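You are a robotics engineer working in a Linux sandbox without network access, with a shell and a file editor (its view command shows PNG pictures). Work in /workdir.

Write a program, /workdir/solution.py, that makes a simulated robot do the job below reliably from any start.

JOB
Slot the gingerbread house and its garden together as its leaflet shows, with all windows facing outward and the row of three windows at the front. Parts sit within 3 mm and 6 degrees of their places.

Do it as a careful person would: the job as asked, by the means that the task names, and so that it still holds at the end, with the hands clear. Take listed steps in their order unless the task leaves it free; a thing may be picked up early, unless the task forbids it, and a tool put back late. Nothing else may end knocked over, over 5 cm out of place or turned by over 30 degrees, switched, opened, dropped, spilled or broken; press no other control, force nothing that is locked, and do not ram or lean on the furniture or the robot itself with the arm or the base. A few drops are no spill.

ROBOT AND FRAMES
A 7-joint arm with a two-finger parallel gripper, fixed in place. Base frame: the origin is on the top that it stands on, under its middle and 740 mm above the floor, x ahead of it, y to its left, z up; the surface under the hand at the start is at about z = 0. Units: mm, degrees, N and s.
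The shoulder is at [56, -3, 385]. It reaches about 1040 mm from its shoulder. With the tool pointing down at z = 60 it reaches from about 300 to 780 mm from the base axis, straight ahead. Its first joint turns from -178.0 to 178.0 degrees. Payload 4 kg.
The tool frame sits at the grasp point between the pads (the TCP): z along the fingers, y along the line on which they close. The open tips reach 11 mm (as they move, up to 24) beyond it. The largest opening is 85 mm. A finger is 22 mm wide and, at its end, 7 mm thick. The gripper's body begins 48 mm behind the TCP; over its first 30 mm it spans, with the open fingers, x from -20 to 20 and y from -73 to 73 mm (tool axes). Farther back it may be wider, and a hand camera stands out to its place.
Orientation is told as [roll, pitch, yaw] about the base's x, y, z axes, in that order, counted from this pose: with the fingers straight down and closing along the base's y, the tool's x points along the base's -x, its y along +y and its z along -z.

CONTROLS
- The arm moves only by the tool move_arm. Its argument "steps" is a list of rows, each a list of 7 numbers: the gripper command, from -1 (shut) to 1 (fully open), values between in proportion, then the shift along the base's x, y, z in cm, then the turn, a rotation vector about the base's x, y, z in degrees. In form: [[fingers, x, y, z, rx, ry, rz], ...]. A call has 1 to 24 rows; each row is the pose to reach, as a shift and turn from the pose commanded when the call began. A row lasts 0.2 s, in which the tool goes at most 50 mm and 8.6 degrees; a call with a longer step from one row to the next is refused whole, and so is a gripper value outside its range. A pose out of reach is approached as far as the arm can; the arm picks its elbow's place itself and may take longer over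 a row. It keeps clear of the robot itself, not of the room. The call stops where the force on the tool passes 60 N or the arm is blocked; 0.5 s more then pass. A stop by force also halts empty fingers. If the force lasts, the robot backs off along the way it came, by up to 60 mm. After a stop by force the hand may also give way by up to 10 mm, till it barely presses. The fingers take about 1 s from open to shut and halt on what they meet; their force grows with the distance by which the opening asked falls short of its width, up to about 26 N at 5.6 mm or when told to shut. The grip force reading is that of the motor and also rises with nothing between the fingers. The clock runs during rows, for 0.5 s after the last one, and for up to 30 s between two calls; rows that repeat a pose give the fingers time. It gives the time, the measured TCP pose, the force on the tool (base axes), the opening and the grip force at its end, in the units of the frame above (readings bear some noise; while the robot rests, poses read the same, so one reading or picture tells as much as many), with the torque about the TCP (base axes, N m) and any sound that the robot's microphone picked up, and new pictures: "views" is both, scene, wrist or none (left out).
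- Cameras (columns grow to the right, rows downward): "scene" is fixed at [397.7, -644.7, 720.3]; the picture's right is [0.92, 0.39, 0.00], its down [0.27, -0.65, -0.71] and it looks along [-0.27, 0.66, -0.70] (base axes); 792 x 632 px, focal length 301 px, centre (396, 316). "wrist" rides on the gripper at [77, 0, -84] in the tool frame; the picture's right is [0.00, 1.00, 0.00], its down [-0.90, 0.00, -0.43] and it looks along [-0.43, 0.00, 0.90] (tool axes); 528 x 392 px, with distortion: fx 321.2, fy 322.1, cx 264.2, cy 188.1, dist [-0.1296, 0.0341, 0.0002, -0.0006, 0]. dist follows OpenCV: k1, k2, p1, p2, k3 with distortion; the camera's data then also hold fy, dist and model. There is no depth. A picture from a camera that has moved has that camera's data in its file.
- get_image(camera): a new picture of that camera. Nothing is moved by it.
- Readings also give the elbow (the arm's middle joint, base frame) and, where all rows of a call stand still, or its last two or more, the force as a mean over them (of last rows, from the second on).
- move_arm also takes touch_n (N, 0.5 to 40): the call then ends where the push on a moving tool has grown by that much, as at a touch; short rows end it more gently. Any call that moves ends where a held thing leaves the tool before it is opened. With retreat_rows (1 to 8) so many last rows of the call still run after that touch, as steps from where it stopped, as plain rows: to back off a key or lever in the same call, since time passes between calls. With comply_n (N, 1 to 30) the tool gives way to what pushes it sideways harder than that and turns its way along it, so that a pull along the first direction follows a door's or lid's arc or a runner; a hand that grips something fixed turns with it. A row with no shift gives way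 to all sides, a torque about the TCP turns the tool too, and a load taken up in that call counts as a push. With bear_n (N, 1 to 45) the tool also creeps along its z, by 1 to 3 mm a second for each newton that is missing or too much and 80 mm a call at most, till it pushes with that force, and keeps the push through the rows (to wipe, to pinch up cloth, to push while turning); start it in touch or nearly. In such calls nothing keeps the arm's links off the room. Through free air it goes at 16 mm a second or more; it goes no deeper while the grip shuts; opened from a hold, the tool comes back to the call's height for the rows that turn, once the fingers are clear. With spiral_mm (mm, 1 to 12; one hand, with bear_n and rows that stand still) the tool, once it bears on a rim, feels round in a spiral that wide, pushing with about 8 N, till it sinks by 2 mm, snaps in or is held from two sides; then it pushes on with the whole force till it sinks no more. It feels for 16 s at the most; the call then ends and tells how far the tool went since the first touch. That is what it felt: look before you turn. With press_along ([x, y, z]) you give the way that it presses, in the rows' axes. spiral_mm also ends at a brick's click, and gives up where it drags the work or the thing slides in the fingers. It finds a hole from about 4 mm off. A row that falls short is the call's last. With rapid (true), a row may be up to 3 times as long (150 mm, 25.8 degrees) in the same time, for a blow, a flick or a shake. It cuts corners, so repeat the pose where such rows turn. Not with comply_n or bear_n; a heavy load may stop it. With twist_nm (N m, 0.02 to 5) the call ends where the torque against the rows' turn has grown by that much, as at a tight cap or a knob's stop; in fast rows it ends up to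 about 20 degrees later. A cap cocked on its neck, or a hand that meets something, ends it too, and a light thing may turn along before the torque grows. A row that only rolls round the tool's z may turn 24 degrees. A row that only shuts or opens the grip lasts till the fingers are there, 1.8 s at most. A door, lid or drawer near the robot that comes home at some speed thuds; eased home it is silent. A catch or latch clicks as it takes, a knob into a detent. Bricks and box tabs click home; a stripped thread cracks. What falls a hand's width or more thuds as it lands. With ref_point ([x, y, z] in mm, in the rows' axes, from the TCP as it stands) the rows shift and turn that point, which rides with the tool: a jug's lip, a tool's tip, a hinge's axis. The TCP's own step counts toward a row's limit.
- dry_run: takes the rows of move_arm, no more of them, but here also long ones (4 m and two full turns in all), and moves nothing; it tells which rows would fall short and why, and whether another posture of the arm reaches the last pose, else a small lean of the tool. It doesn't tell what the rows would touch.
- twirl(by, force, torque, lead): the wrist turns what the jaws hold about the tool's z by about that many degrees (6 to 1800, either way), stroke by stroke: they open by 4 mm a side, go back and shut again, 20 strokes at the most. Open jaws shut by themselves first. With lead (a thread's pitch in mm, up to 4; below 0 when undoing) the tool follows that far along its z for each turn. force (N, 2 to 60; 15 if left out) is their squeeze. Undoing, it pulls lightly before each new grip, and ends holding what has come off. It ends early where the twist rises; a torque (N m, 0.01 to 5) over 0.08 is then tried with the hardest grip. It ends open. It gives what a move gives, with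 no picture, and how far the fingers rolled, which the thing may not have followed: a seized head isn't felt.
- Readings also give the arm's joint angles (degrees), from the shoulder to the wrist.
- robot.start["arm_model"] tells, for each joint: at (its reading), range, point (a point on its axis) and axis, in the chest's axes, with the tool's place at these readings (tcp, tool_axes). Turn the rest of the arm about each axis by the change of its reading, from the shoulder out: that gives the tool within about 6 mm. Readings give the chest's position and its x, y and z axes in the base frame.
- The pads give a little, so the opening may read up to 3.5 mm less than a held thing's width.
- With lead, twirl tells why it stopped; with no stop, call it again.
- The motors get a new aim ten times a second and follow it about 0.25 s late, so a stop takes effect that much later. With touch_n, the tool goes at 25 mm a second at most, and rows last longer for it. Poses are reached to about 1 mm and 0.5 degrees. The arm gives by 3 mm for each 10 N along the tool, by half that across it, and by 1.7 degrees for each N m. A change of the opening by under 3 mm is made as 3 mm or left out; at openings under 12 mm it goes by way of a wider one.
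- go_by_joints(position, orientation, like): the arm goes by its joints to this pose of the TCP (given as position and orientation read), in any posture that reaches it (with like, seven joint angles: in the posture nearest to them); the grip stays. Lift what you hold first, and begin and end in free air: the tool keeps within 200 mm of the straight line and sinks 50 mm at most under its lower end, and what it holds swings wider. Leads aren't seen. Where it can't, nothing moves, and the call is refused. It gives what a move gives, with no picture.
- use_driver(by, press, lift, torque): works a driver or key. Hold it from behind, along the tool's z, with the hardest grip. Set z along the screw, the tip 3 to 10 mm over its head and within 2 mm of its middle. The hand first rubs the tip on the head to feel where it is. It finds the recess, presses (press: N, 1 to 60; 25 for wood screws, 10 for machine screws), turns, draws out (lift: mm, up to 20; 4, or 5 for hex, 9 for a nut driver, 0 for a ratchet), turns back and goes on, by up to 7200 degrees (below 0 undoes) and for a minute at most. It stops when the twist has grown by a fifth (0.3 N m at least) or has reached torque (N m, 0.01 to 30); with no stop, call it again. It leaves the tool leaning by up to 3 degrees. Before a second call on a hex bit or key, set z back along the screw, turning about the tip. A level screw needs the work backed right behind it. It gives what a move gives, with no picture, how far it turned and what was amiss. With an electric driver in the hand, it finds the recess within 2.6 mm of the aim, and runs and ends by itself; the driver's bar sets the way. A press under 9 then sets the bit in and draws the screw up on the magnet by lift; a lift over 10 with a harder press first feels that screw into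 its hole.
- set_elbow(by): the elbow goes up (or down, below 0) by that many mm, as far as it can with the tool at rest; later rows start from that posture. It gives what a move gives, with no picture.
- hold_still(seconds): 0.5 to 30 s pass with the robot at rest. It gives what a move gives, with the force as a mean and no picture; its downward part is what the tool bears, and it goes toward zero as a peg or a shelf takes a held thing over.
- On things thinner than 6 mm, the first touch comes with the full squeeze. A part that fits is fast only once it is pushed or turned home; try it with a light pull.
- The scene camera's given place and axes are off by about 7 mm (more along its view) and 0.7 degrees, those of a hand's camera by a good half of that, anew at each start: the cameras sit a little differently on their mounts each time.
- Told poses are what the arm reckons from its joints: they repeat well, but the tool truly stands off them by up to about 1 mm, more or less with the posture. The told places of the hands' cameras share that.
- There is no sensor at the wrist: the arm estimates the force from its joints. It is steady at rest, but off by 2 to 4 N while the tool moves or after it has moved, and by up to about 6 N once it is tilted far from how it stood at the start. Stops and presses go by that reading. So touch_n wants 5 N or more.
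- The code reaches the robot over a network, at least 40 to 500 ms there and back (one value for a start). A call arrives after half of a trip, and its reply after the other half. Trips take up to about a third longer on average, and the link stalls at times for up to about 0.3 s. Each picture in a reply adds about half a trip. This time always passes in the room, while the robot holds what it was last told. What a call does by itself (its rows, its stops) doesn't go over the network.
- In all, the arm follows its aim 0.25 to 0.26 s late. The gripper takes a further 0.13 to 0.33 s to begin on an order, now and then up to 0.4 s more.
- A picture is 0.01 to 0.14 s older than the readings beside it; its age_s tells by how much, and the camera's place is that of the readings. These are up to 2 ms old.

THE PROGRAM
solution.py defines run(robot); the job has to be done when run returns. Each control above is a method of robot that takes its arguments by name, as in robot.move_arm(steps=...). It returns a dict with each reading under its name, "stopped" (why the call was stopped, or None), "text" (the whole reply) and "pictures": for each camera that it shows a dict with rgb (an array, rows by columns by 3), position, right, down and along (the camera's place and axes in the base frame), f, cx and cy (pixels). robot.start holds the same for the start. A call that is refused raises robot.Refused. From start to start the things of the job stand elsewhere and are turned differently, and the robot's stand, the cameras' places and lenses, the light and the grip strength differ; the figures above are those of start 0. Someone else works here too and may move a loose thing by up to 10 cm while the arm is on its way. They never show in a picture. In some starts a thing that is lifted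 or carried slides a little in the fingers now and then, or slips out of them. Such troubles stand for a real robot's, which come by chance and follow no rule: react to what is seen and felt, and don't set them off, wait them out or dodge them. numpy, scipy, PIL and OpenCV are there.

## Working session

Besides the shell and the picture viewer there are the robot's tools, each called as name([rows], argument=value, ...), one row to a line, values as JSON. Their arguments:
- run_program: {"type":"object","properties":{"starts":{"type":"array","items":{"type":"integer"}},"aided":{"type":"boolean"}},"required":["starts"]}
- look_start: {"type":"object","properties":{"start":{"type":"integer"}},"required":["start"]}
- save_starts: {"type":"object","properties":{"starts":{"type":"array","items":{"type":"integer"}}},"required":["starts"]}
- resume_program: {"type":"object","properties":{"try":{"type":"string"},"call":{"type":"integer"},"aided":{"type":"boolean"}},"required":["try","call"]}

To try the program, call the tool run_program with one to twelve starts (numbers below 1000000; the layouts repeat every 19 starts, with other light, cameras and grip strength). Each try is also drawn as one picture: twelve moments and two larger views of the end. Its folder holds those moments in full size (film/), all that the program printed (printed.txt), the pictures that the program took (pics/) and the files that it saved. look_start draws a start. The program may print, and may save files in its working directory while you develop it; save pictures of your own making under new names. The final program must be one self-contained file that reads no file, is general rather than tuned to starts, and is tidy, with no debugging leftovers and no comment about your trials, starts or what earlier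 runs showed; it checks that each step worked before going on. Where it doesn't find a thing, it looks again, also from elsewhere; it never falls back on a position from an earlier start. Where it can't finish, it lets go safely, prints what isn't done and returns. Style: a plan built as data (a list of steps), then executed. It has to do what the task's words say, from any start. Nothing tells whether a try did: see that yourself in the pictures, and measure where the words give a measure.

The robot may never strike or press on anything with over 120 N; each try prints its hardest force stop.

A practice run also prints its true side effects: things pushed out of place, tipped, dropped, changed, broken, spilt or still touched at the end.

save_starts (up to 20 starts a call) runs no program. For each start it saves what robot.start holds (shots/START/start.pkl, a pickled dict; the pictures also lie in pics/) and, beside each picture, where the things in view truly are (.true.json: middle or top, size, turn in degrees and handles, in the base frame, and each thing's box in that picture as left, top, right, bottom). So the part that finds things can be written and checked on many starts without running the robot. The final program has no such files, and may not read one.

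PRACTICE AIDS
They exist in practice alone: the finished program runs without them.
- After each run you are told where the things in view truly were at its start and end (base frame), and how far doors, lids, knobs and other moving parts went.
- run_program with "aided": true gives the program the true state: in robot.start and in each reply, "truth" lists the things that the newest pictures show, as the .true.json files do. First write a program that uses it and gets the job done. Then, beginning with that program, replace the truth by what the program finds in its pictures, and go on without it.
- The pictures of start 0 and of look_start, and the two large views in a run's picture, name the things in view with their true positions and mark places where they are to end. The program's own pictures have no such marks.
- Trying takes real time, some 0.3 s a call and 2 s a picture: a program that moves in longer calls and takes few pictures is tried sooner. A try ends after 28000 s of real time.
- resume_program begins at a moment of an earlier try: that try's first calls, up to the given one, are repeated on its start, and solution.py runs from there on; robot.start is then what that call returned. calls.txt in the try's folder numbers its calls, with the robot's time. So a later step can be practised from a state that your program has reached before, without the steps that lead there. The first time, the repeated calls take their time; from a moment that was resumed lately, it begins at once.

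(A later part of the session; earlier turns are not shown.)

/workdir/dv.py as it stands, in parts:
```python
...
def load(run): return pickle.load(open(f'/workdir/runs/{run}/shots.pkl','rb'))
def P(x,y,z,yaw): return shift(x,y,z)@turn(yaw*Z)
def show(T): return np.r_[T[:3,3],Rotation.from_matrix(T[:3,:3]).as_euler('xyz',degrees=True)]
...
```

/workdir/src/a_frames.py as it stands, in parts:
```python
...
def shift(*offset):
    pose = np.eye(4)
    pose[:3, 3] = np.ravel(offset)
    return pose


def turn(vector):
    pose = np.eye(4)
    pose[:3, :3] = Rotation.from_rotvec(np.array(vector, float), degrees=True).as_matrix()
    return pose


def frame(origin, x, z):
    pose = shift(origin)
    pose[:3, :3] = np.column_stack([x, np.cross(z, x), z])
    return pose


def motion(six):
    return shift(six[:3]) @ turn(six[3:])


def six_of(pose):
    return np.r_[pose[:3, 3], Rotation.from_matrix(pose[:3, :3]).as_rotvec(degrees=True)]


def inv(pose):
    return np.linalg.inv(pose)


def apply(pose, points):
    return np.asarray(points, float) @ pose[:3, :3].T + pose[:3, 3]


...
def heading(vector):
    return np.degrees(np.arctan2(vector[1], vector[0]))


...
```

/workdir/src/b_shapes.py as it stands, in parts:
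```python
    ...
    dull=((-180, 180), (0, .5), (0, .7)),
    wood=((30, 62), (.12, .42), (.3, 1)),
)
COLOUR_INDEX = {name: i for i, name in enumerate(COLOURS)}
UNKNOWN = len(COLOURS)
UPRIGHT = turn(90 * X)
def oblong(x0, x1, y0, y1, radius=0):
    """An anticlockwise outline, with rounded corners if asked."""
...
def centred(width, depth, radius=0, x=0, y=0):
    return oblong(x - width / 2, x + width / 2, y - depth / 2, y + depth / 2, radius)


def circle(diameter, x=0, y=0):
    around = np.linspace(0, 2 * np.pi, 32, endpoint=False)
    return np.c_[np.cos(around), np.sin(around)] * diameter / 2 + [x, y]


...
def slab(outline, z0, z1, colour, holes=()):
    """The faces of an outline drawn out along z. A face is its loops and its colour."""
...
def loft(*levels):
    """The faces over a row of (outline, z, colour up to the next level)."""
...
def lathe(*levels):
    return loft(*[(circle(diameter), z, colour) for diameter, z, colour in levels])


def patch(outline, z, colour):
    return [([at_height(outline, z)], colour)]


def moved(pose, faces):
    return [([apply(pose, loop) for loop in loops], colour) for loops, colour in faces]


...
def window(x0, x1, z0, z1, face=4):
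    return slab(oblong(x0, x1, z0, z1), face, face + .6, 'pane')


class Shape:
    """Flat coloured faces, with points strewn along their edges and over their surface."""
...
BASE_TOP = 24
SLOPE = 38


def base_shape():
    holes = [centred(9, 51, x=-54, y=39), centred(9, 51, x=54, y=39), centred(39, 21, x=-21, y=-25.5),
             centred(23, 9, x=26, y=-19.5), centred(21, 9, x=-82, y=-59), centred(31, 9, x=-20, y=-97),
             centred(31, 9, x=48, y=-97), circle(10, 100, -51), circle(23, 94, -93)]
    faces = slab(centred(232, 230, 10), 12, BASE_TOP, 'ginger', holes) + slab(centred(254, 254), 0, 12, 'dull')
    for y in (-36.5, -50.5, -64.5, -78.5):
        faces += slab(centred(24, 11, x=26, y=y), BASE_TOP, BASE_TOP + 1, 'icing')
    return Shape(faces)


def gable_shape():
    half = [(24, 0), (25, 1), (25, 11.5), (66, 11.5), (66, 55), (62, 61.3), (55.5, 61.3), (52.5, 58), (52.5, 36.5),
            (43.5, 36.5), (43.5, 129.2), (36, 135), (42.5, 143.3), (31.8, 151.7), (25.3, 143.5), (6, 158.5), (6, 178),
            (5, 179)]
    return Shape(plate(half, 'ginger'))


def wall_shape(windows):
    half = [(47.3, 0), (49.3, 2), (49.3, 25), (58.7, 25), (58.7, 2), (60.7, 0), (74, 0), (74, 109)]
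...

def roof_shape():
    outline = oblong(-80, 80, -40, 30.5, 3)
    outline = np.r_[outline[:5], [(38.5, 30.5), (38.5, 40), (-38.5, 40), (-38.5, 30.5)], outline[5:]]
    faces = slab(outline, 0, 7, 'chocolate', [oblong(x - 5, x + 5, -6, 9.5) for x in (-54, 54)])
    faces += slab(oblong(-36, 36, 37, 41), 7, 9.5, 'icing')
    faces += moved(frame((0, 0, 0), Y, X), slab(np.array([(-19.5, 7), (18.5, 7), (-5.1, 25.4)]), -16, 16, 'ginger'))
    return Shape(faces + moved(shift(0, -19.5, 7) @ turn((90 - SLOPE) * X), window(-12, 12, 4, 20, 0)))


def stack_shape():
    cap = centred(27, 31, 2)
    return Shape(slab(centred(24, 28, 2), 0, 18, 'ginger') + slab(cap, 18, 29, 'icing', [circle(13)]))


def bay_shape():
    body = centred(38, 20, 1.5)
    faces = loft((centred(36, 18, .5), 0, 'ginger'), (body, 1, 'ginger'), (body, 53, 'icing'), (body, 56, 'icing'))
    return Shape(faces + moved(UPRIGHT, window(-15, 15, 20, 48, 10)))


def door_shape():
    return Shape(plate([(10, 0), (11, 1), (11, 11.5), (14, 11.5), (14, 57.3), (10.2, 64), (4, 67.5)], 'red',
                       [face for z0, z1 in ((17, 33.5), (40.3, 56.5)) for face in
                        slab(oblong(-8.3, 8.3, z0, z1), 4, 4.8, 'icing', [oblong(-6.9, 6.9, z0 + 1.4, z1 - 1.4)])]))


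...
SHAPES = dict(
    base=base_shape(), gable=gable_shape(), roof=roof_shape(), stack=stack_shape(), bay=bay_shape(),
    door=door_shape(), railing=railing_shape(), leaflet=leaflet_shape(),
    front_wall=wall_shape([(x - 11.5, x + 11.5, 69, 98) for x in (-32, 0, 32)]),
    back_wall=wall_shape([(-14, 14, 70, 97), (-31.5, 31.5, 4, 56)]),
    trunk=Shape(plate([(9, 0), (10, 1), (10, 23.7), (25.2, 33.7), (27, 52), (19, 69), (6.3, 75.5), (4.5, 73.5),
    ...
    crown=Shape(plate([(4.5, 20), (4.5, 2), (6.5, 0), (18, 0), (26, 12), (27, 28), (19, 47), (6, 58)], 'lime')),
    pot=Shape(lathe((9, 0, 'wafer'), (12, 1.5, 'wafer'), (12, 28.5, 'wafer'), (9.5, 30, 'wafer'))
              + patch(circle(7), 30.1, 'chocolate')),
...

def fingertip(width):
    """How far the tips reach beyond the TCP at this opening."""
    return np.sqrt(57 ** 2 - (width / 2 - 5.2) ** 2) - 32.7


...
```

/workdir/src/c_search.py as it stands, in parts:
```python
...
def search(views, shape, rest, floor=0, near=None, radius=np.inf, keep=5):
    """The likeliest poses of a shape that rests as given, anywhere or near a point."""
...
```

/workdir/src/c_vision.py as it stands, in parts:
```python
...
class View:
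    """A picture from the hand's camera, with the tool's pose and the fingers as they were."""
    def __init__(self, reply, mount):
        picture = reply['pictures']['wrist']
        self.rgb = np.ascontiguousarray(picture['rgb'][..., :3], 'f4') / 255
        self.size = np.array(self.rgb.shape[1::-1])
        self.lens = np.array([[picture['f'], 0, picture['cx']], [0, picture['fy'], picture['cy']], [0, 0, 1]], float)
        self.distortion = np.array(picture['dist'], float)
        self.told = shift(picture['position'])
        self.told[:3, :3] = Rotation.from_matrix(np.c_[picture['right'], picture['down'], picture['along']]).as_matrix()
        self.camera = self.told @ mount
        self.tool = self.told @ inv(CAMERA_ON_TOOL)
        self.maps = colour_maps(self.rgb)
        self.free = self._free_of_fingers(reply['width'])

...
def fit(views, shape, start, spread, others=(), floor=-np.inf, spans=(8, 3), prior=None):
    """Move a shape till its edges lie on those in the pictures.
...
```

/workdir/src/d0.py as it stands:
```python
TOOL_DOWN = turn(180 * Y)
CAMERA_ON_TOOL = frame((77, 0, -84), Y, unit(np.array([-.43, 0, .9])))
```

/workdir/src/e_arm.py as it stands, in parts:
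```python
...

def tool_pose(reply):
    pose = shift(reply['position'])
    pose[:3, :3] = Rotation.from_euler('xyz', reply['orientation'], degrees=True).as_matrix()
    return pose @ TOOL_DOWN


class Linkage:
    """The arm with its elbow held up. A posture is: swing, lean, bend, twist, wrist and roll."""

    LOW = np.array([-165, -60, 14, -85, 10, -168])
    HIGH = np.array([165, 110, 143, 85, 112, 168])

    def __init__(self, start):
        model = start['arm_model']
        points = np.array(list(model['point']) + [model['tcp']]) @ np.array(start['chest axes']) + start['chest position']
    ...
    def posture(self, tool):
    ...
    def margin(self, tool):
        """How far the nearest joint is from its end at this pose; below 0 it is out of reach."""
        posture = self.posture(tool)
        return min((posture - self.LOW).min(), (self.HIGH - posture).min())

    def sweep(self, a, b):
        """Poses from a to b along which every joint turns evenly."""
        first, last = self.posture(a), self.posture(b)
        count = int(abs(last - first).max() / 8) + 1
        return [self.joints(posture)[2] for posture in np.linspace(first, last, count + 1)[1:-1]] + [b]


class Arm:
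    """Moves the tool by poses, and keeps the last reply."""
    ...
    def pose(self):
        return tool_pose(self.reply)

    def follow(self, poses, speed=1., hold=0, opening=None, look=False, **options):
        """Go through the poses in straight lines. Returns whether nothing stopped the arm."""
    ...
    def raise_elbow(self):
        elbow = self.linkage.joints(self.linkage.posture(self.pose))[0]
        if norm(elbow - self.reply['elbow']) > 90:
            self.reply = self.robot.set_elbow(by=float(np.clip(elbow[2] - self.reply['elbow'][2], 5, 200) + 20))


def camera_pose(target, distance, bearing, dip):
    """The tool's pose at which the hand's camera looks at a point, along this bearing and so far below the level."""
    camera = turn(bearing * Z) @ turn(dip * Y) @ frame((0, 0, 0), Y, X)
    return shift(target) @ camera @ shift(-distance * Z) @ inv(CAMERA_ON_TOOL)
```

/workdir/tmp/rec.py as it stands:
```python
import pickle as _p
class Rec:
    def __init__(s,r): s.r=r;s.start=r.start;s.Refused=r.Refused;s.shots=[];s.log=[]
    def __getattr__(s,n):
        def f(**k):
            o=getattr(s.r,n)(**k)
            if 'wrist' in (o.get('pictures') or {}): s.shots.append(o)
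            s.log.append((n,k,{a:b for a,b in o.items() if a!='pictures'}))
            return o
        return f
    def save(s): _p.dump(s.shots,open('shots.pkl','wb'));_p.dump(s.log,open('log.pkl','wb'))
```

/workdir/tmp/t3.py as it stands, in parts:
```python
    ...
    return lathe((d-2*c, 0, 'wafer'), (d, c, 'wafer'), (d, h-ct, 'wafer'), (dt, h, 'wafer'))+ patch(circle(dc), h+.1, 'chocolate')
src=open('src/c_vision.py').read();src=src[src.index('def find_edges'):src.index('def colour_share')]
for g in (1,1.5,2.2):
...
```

```bash
cd /workdir; cat > tmp/lay.py <<'E'
import json,numpy as np
def things(s):
    d={}
    for cam in('scene','wrist'):
        for t in json.load(open(f'/workdir/shots/{s%19}/pics/000_{cam}.true.json'))['things']: d[(t['name'],tuple(t['centre']))]=t
    return list(d.values())
E
python - <<'E'
exec(open('/workdir/tmp/lay.py').read())
import cv2
im=np.full((4*400,5*400,3),255,'u1')
for s in range(19):
    T=things(s);b=[t for t in T if t['name']=='gingerbread base'][0];ox,oy=s%5*400+200,s//5*400+230
    a=np.radians(b['yaw']);R=np.array([[np.cos(a),np.sin(a)],[-np.sin(a),np.cos(a)]])
    f=lambda p:(R@(np.array(p[:2])-b['centre'][:2]))*[.33,-.33]+[ox,oy]
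    for t in T:
        c=f(t['centre']);box=cv2.boxPoints((tuple(c),(t['size'][0]*.33,t['size'][1]*.33),-(t['yaw']-b['yaw'])))
        col=(0,0,255) if 'front' in t['name'] else (255,0,0) if 'bay' in t['name'] else (0,150,0) if 'pot' in t['name'] else (0,0,0)
        cv2.polylines(im,[np.round(box*8).astype('i4')],True,col,1,cv2.LINE_AA,3)
    cv2.circle(im,tuple(f([0,0]).astype(int)),15,(200,0,200),2);cv2.line(im,tuple(f([0,0]).astype(int)),tuple(f([100,0]).astype(int)),(200,0,200),2)
    cv2.putText(im,str(s),(ox-190,oy-200),0,.8,(0,0,0),2)
    g=sorted([t for t in T if 'gable' in t['name']],key=lambda t:(R@t['centre'][:2])[0])[0]
    print(s,b['centre'],b['yaw'],'rack',(R@(np.array(g['centre'][:2])-b['centre'][:2])).round(),(g['yaw']-b['yaw']+180)%360-180,'far',max(round(np.hypot(*t['centre'][:2])) for t in T),'near',min(round(np.hypot(*t['centre'][:2])) for t in T),'az',[f(round(np.degrees(np.arctan2(t['centre'][1],t['centre'][0]))) for t in T) for f in (min,max)])
cv2.imwrite('/workdir/tmp/a.png',cv2.resize(im,None,fx=.8,fy=.8,interpolation=cv2.INTER_AREA))
E
```

```text
0 [384.0, -123.0, 12.0] 44.0 rack [-390.  130.] -17.0 far 822 near 273 az [-88, 15]
1 [454.0, -160.0, 12.0] 49.0 rack [-399.  203.] -2.0 far 728 near 260 az [-83, 17]
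2 [410.0, -156.0, 12.0] 40.0 rack [-435.  110.] 9.0 far 771 near 258 az [-89, 15]
3 [177.0, 387.0, 12.0] 134.0 rack [-441.  120.] 11.0 far 754 near 280 az [-2, 101]
4 [392.0, -131.0, 12.0] 45.0 rack [-382.  161.] -14.0 far 767 near 252 az [-88, 31]
5 [124.0, 420.0, 12.0] 135.0 rack [-405.  141.] -2.0 far 741 near 251 az [6, 109]
6 [469.0, -59.0, 12.0] 38.0 rack [-445.   74.] 8.0 far 844 near 244 az [-75, 32]
7 [124.0, 378.0, 12.0] 138.0 rack [-382.  107.] -3.0 far 744 near 273 az [7, 111]
8 [323.0, 290.0, 12.0] 82.0 rack [-437.  -21.] 11.0 far 811 near 276 az [-27, 67]
9 [381.0, 266.0, 12.0] 90.0 rack [-412.   99.] 5.0 far 756 near 270 az [-27, 73]
10 [398.0, 271.0, 12.0] 98.0 rack [-379.  196.] -12.0 far 897 near 270 az [-27, 66]
11 [400.0, -132.0, 12.0] 52.0 rack [-414.  190.] -10.0 far 786 near 261 az [-91, 29]
12 [393.0, 284.0, 12.0] 87.0 rack [-403.  111.] -1.0 far 828 near 274 az [-23, 69]
13 [365.0, -127.0, 12.0] 37.0 rack [-427.   61.] 3.0 far 800 near 257 az [-92, 17]
14 [331.0, 289.0, 12.0] 86.0 rack [-426.   45.] -3.0 far 854 near 276 az [-27, 69]
15 [392.0, -131.0, 12.0] 45.0 rack [-378.  144.] -18.0 far 763 near 277 az [-86, 14]
16 [468.0, -78.0, 12.0] 44.0 rack [-429.  125.] 3.0 far 890 near 249 az [-76, 27]
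17 [336.0, 281.0, 12.0] 86.0 rack [-399.   60.] 0.0 far 735 near 263 az [-24, 73]
18 [191.0, 332.0, 12.0] 134.0 rack [-472.  111.] 9.0 far 712 near 315 az [-11, 99]
```

View /workdir/tmp/a.png

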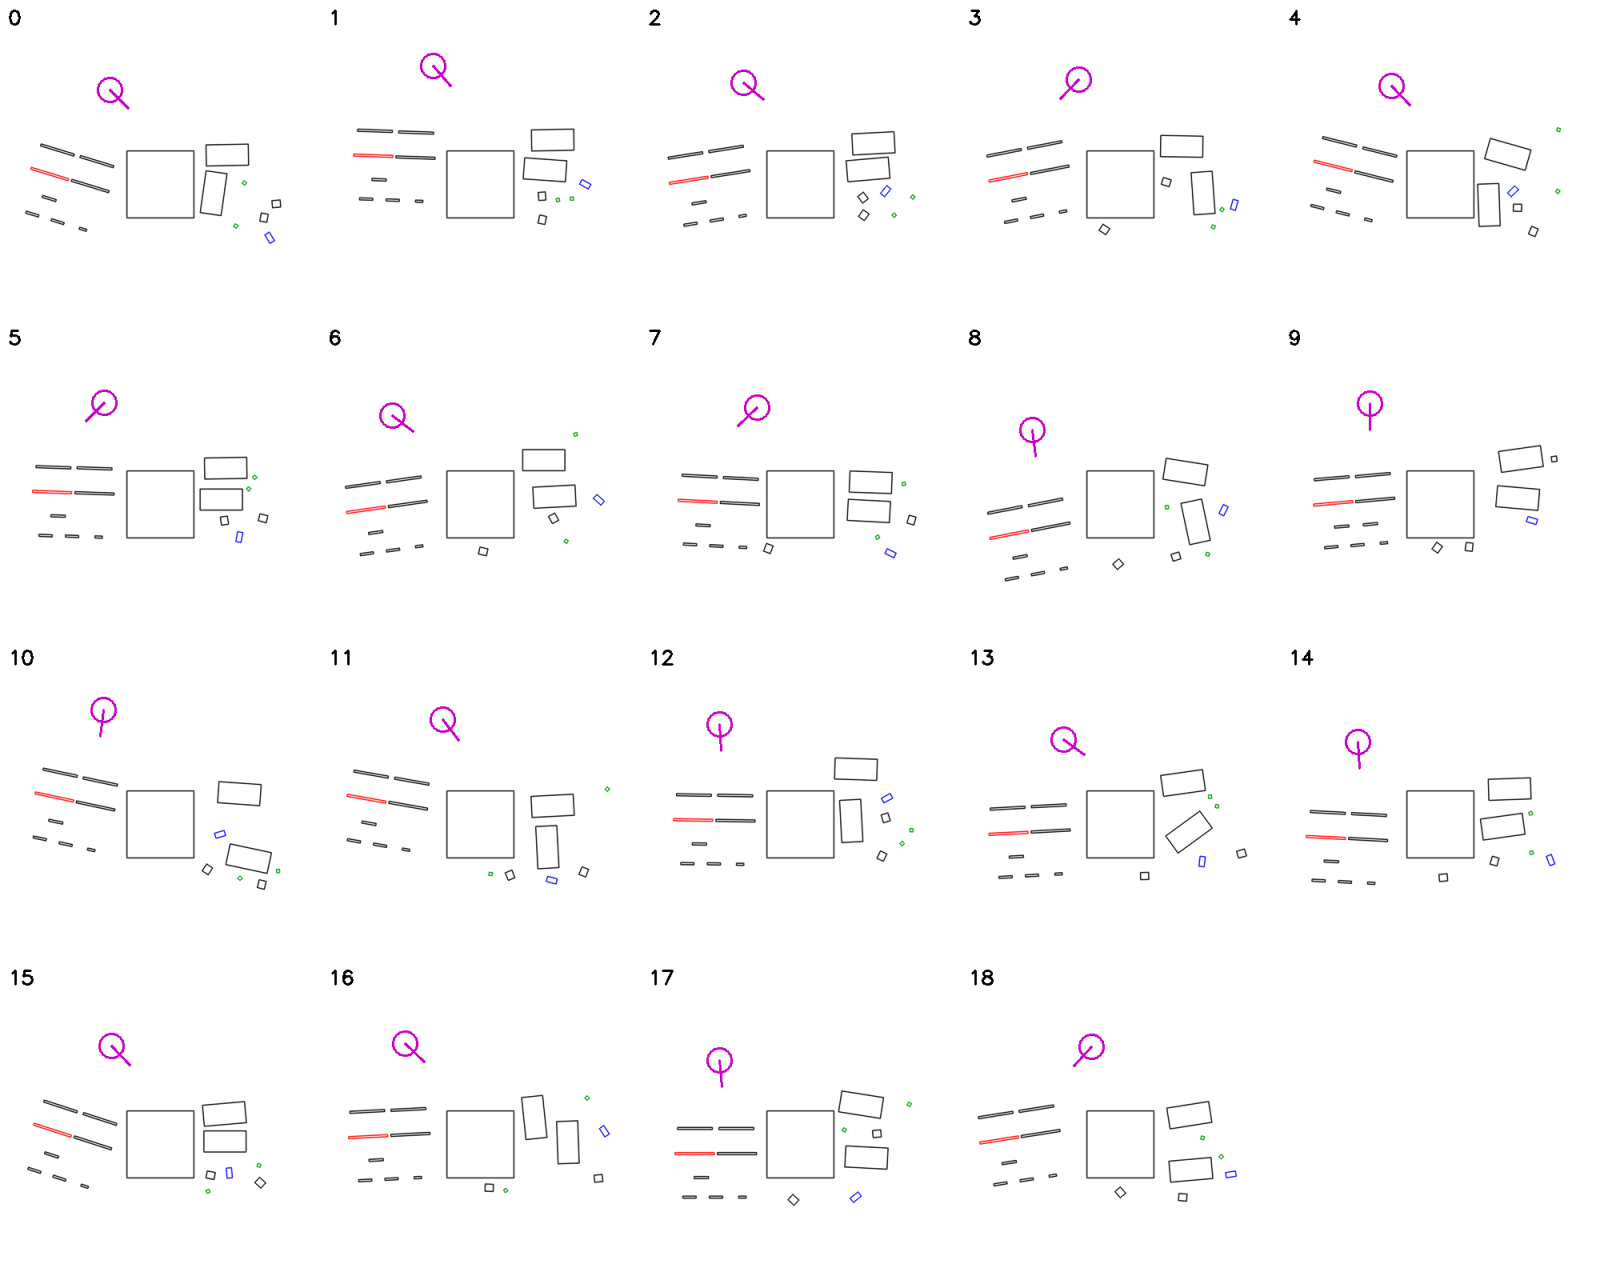

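```bash
cd /workdir; cat > tmp/t6.py <<'E'
exec(open('dv.py').read());exec(open('tmp/lay.py').read())
for s in range(19):
    T=things(s);g=[t for t in T if 'gable' in t['name']][0]
    print(s,[ (t['yaw']-g['yaw'])%360 for t in T if t['foot_top_z'][0]==5],end=' ')
print()
S=load('013_start1');print(S[3]['position'],S[3]['orientation'],{k:v for k,v in S[3]['pictures']['wrist'].items() if k!='rgb'})
V=[View(s,np.eye(4)) for s in S];Ts=[tool_pose(s) for s in S]
m0=inv(Ts[0])@V[0].told
def res(p): return np.array([six_of(inv(shift(p[6:9])@T@m0@motion(p[:6]))@v.told) for T,v in zip(Ts,V)])
r=least_squares(lambda p:res(p).ravel(),np.zeros(9));print(r.x,res(r.x).std(0), show(m0@motion(r.x[:6])))
M=motion(np.load('tmp/he5.npy'));B=P(452.3,-158.5,0,49.15);obs=[]
for i in [1,2,3,6,7,8,9,10]:
    v=View(S[i],M);f=fit([v],SHAPES['base'],B,[9,9,9,3,3,3],spans=(8,3,2));obs.append((i,inv(v.camera)@f.pose,f.spread));print(i,show(f.pose),round(f.edges,2),f.count,np.sqrt(np.diag(f.spread)))
for nm,C in (('told',[v.told for v in V]),('read',[T@m0 for T in Ts])):
    def res(p): return np.array([six_of(inv(B@motion(p[6:]))@C[i]@motion(p[:6])@o) for i,o,_ in obs])
    r=least_squares(lambda p:(res(p)*[1,1,1,3,3,3]).ravel(),np.zeros(12));print(nm,r.x,res(r.x).std(0))
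E
python tmp/t6.py
```

```text
0 [0.0, 0.0, 0.0, 0.0, 0.0, 0.0, 0.0, 0.0] 1 [0.0, 0.0, 0.0, 0.0, 0.0, 0.0, 0.0, 0.0] 2 [0.0, 0.0, 0.0, 0.0, 0.0, 0.0, 0.0, 0.0] 3 [0.0, 0.0, 0.0, 0.0, 0.0, 0.0, 0.0, 0.0] 4 [0.0, 0.0, 0.0, 0.0, 0.0, 0.0, 0.0, 0.0] 5 [0.0, 0.0, 0.0, 0.0, 0.0, 0.0, 0.0, 0.0] 6 [0.0, 0.0, 0.0, 0.0, 0.0, 0.0, 0.0, 0.0] 7 [0.0, 0.0, 0.0, 0.0, 0.0, 0.0, 0.0, 0.0] 8 [0.0, 0.0, 0.0, 0.0, 0.0, 0.0, 0.0, 0.0] 9 [0.0, 0.0, 0.0, 0.0, 0.0, 0.0, 0.0, 0.0, 0.0, 2.0] 10 [0.0, 0.0, 0.0, 0.0, 0.0, 0.0, 0.0, 0.0] 11 [0.0, 0.0, 0.0, 0.0, 0.0, 0.0, 0.0, 0.0] 12 [0.0, 0.0, 0.0, 0.0, 0.0, 0.0, 0.0, 0.0] 13 [0.0, 0.0, 0.0, 0.0, 0.0, 0.0, 0.0, 0.0] 14 [0.0, 0.0, 0.0, 0.0, 0.0, 0.0, 0.0, 0.0] 15 [0.0, 0.0, 0.0, 0.0, 0.0, 0.0, 0.0, 0.0] 16 [0.0, 0.0, 0.0, 0.0, 0.0, 0.0, 0.0, 0.0] 17 [0.0, 0.0, 0.0, 0.0, 0.0, 0.0, 0.0, 0.0] 18 [0.0, 0.0, 0.0, 0.0, 0.0, 0.0, 0.0, 0.0] 
[592.8, 193.9, 411.3] [0.2, 25.4, -159.9] {'position': array([623.1, 206.1, 520.3]), 'right': array([ 0.34, -0.94,  0.  ]), 'down': array([-0.94, -0.34,  0.  ]), 'along': array([-0., -0., -1.]), 'f': 321.2, 'cx': 264.2, 'cy': 188.1, 'fy': 322.1, 'dist': array([-0.13,  0.03,  0.  , -0.  ,  0.  ]), 'model': 'radial', 'age_s': 0.083}
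[-0.58 -0.48 -0.44 -0.02 -0.07 -0.03 -0.5   0.67 -0.28] [0.14 0.15 0.14 0.05 0.06 0.04] [ 76.84  -0.04 -84.51 -25.49   0.    90.09]
1 [ 452.02 -158.49   -1.57   -0.52    0.48   49.07] 0.75 280 [0.38 0.13 0.54 0.11 0.12 0.05]
2 [ 451.58 -158.24   -1.57   -0.26    0.03   49.28] 0.87 544 [0.05 0.08 0.19 0.09 0.1  0.03]
3 [ 452.05 -160.17   -1.43   -0.27    0.07   49.31] 0.92 210 [0.27 0.23 0.6  0.21 0.24 0.11]
6 [ 452.36 -158.21   -0.63   -0.29    0.02   49.18] 0.9 630 [0.02 0.02 0.05 0.04 0.04 0.02]
7 [ 452.38 -158.13   -0.21   -0.05   -0.11   49.15] 0.87 567 [0.02 0.03 0.05 0.03 0.04 0.01]
8 [ 452.27 -158.39   -0.64   -0.41    0.13   49.2 ] 0.86 619 [0.02 0.02 0.05 0.04 0.04 0.02]
9 [ 452.31 -159.     -0.72   -0.07    0.14   49.13] 0.76 516 [0.03 0.04 0.06 0.04 0.04 0.02]
10 [ 452.27 -158.65   -0.83   -0.27    0.03   49.17] 0.87 636 [0.02 0.02 0.05 0.04 0.04 0.02]
told [ 4.69 -0.74  8.89 -0.04 -0.18 -0.56 -0.06 -0.13 -1.43 -0.24  0.1  -0.01] [0.49 0.36 0.29 0.14 0.16 0.08]
read [ 3.91 -1.25  8.39 -0.06 -0.18 -0.57  0.11 -1.27 -1.16 -0.28  0.07 -0.01] [0.34 0.29 0.35 0.14 0.15 0.09]
```

```bash
cd /workdir; python - <<'E'
import re
s=open('src/b_shapes.py').read()
s=s.replace("""    wood=((30, 62), (.12, .42), (.3, 1)),
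""","""    wood=((30, 62), (.12, .42), (.3, 1)),
    table=((195, 230), (.25, 1), (.1, 1)),
""")
a=s.index("def base_shape");b=s.index("def gable_shape")
s=s[:a]+'''def base_shape():
    holes = [centred(9, 51, x=-54, y=39), centred(9, 51, x=54, y=39), centred(39, 21, x=-21, y=-25.5),
             centred(23, 9, x=26, y=-19.5), centred(21, 9, x=-82, y=-59), centred(31, 9, x=-20, y=-97),
             centred(31, 9, x=48, y=-97), circle(10, 100, -51), circle(23, 94, -93)]
    faces = slab(centred(231.8, 229.8, 12), 12, BASE_TOP, 'ginger', holes) + slab(centred(254, 254), 0, 11.5, 'dull')
    for k in range(4):
        faces += slab(centred(24.2, 11.2, x=26, y=-35.5 - 14 * k), BASE_TOP, BASE_TOP + .5, 'icing')
    return Shape(faces)


def rack_shape():
    faces = slab(centred(312, 300), 0, RACK_FLOOR, 'wood')
    for y, side in product(GROOVES, (-10, 10)):
        faces += slab(centred(312, 10, y=y + side), RACK_FLOOR, RACK_TOP, 'wood')
    return Shape(faces)


'''+s[b:]
s=s.replace("SLOPE = 38\n","SLOPE = 38\nRACK_FLOOR, RACK_TOP = 5, 18\nGROOVES = (130, 36, -54, -129)\n")
a=s.index("def roof_shape");b=s.index("def door_shape")
s=s[:a]+'''def roof_shape():
    outline = oblong(-80, 80, -42, 29, 4)
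    outline = np.r_[outline[:5], [(39, 29), (39, 38.3), (-39, 38.3), (-39, 29)], outline[5:]]
    faces = slab(outline, 0, 8, 'chocolate', [centred(10, 16, x=x) for x in (-54, 54)])
    faces += slab(oblong(-36, 36, 35.5, 39.4), 8, 9.6, 'icing')
    faces += moved(frame((0, 0, 0), Y, X), slab(np.array([(-21.4, 8), (17.5, 8), (-8.4, 26.8)]), -16, 16, 'ginger'))
    return Shape(faces + moved(shift(0, -21.4, 8) @ turn(55.3 * X), window(-11.6, 11.6, 3.3, 19.6, 0)))


def stack_shape():
    return Shape(slab(centred(24, 28, 2), 0, 18, 'ginger') + slab(centred(27.1, 31.1, 2.2), 18, 29, 'icing', [circle(12.8)]))


def bay_shape():
    body = centred(38, 20, 1.5)
    faces = loft((centred(36, 18, .5), 0, 'ginger'), (body, 1, 'ginger'), (body, 53, 'icing'), (body, 56, 'icing'))
    return Shape(faces + moved(UPRIGHT, window(-16.5, 16.5, 21.4, 47.3, 10)))


'''+s[b:]
s=s.replace("base=base_shape(), gable","base=base_shape(), rack=rack_shape(), gable")
a=s.index("    pot=Shape");b=s.index("def fingertip")
s=s[:a]+'''    pot=Shape(lathe((9, 0, 'wafer'), (12, 1.5, 'wafer'), (12, 28.6, 'wafer'), (9, 30.1, 'wafer'))
              + patch(circle(6.8), 30.2, 'chocolate')),
    pillar_box=Shape(lathe((18.6, 0, 'red'), (22, 1.7, 'red'), (22, 34, 'black'), (22, 37, 'red'), (22, 42, 'red'),
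                           (25, 43, 'red'), (25, 46, 'red'), (15, 51, 'red'), (2, 52, 'red'))),
    lamp=Shape(lathe((7, 0, 'black'), (9, 1, 'black'), (9, 75, 'amber'), (14.7, 77.4, 'amber'), (20.5, 92.5, 'black'),
                     (22, 93, 'black'), (1, 100, 'black'))),
)


'''+s[b:]
open('src/b_shapes.py','w').write(s)

s=open('src/c_vision.py').read()
a=s.index("        self.told = shift");b=s.index("        self.maps = colour_maps")
s=s[:a]+'''        self.tool = tool_pose(reply)
        self.camera = self.tool @ mount
'''+s[b:]
open('src/c_vision.py','w').write(s)
s=open('src/e_arm.py').read()
a=s.index("def tool_pose");b=s.index("class Linkage")
tp=s[a:b];s=s[:a]+s[b:];s=s[:s.index("def camera_pose")]
open('src/e_arm.py','w').write(s)
s=open('src/a_frames.py').read()
s=s.rstrip()+'\n\n\nTOOL_DOWN = turn(180 * Y)\n\n\n'+tp+'''def told_mount(reply):
    """The hand camera's pose on the tool, as the robot tells it."""
    picture = reply['pictures']['wrist']
    return inv(tool_pose(reply)) @ frame(picture['position'], picture['right'], picture['along'])


'''
open('src/a_frames.py','w').write(s)
E
rm src/d0.py; python -c "
import pickle,numpy as np
np.set_printoptions(precision=6)
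s=pickle.load(open('/workdir/shots/3/start.pkl','rb'));print({k:v for k,v in s['pictures']['wrist'].items() if k!='rgb'});print(s.keys())"; cat tmp/t3.py | head -20
```

```text
{'position': array([463.7, -42.6, 402.7]), 'right': array([-2.e-04,  1.e+00, -8.e-04]), 'down': array([9.042e-01, 5.000e-04, 4.270e-01]), 'along': array([ 4.270e-01, -7.000e-04, -9.042e-01]), 'f': 321.2, 'cx': 264.2, 'cy': 188.1, 'fy': 322.1, 'dist': array([-0.1296,  0.0341,  0.0002, -0.0006,  0.    ]), 'model': 'radial', 'age_s': 0.083}
dict_keys(['stopped', 'text', 'time_s', 'position', 'orientation', 'wrist_force', 'moment', 'width', 'grasp_force', 'joint angles', 'elbow', 'chest position', 'chest axes', 'pictures', 'arm_model'])
exec(open('tmp/tune.py').read())
def stack(cw,cd,cr,bw,bd,br,z1,z2,hd):
    return slab(centred(bw, bd, br), 0, z1, 'ginger') + slab(centred(cw,cd,cr), z1+.01, z2, 'icing', [circle(hd)])
def pot(d,c,h,dt,ct,dc):
    return lathe((d-2*c, 0, 'wafer'), (d, c, 'wafer'), (d, h-ct, 'wafer'), (dt, h, 'wafer'))+ patch(circle(dc), h+.1, 'chocolate')
src=open('src/c_vision.py').read();src=src[src.index('def find_edges'):src.index('def colour_share')]
for g in (1,1.5,2.2):
    exec(src.replace("gradient = gaussian_filter1d(profile, 1.4, axis=1, order=1, mode='nearest') * 2 * 255",f"profile=np.maximum(profile,1e-3);gradient = gaussian_filter1d(profile**{g}, 1.4, axis=1, order=1, mode='nearest') * 2 * 255/({g}*profile.mean((1,2),keepdims=True)**({g}-1))"))
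    tune(stack,dict(cw=27,cd=31,cr=2,bw=24,bd=28,br=2,z1=18,z2=29,hd=13),[(VS(13,range(11,18))+VS(5,[24,27,29,30]),P(641,-13,0,53),FLAT,[(SHAPES['pillar_box'],P(596,-35,0,0))],-1)])
    tune(pot,dict(d=12,c=1.5,h=30,dt=9.5,ct=1.5,dc=7),[(VS(13,[18,19,20])+VS(5,[33,34]),P(722,66,0,0),[3,3,.3,.1,.1,.01],[],-1),(VS(13,[11,12,13,14,18])+VS(7,[16]),P(691,23,0,0),[3,3,.3,.1,.1,.01],[],-1)],out='tmp/m1.png' if g==1 else None)
```

```bash
cd /workdir; python - <<'E'
s=open('src/a_frames.py').read()
s=s.replace("return inv(tool_pose(reply)) @ frame(picture['position'], picture['right'], picture['along'])","return motion(six_of(inv(tool_pose(reply)) @ frame(picture['position'], picture['right'], picture['along'])))")
open('src/a_frames.py','w').write(s)
s=open('src/e_arm.py').read()
s+='''def camera_pose(target, distance, bearing, dip):
    """A camera that looks at a point, along this bearing and so far below the level."""
    return shift(target) @ turn(bearing * Z) @ turn(dip * Y) @ frame((0, 0, 0), Y, X) @ shift(-distance * Z)


'''
open('src/e_arm.py','w').write(s)
s=open('dv.py').read()
s=s.replace("'d0',","")
open('dv.py','w').write(s)
E
cat > tmp/ex8.py <<'E'
def run(robot):
    robot=Rec(robot);a=Arm(robot);L=a.linkage;mount=told_mount(robot.start)
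    np.set_printoptions(precision=1,suppress=True,linewidth=200)
    def go(C,z=0):
        T=C@inv(mount)
        up=a.aim.copy();up[2,3]=max(up[2,3],z);T2=T.copy();T2[2,3]=max(T2[2,3],z)
        ok=a.follow([up]+L.sweep(up,T2)+[T],hold=2,look=True);j=a.reply['joint angles'];v=View(a.reply,mount)
        if not ok: print('notok',L.posture(T),np.array(j))
        a.raise_elbow();return v
    def ring(r,h,az): return camera_pose(apply(turn(az*Z),(r,0,0)),h,az+180,90)
    az0=heading(a.pose[:3,3]);B=None
    for k in (0,1,-1,2,-2,3):
        v=go(ring(430,470,az0+40*k),350)
        F=[fit([v],SHAPES['base'],g,[9,9,9,1,1,9],spans=(14,7,3)) for g in search([v],SHAPES['base'],np.eye(4),keep=4)]
        f=max(F,key=lambda f:f.quality,default=None)
        if f and f.quality>.5 and f.count>300: B=f.pose;break
    az=heading(B[:3,3]);n=len(robot.shots)
    for d in (-100,-60,-20,20,60,100): go(ring(430,470,az+d),350)
    for d in (62,37,12,-12,-37,-62): go(ring(730,420,az+d),300)
    for bearing,dip in ((180,90),(100,50),(20,65),(-60,90),(-100,50),(60,90)):
        C=camera_pose(apply(B,(0,0,24)),270,az+bearing,dip)
        if L.margin(C@inv(mount))<0: print('skip',bearing,dip);continue
        go(C,300)
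    print(n,round(f.quality,2));robot.save()
E
cat src/a_frames.py src/b_shapes.py src/c_vision.py src/c_search.py src/e_arm.py tmp/rec.py tmp/ex8.py > solution.py; python -c "import solution"
```

```text
(no output)
```

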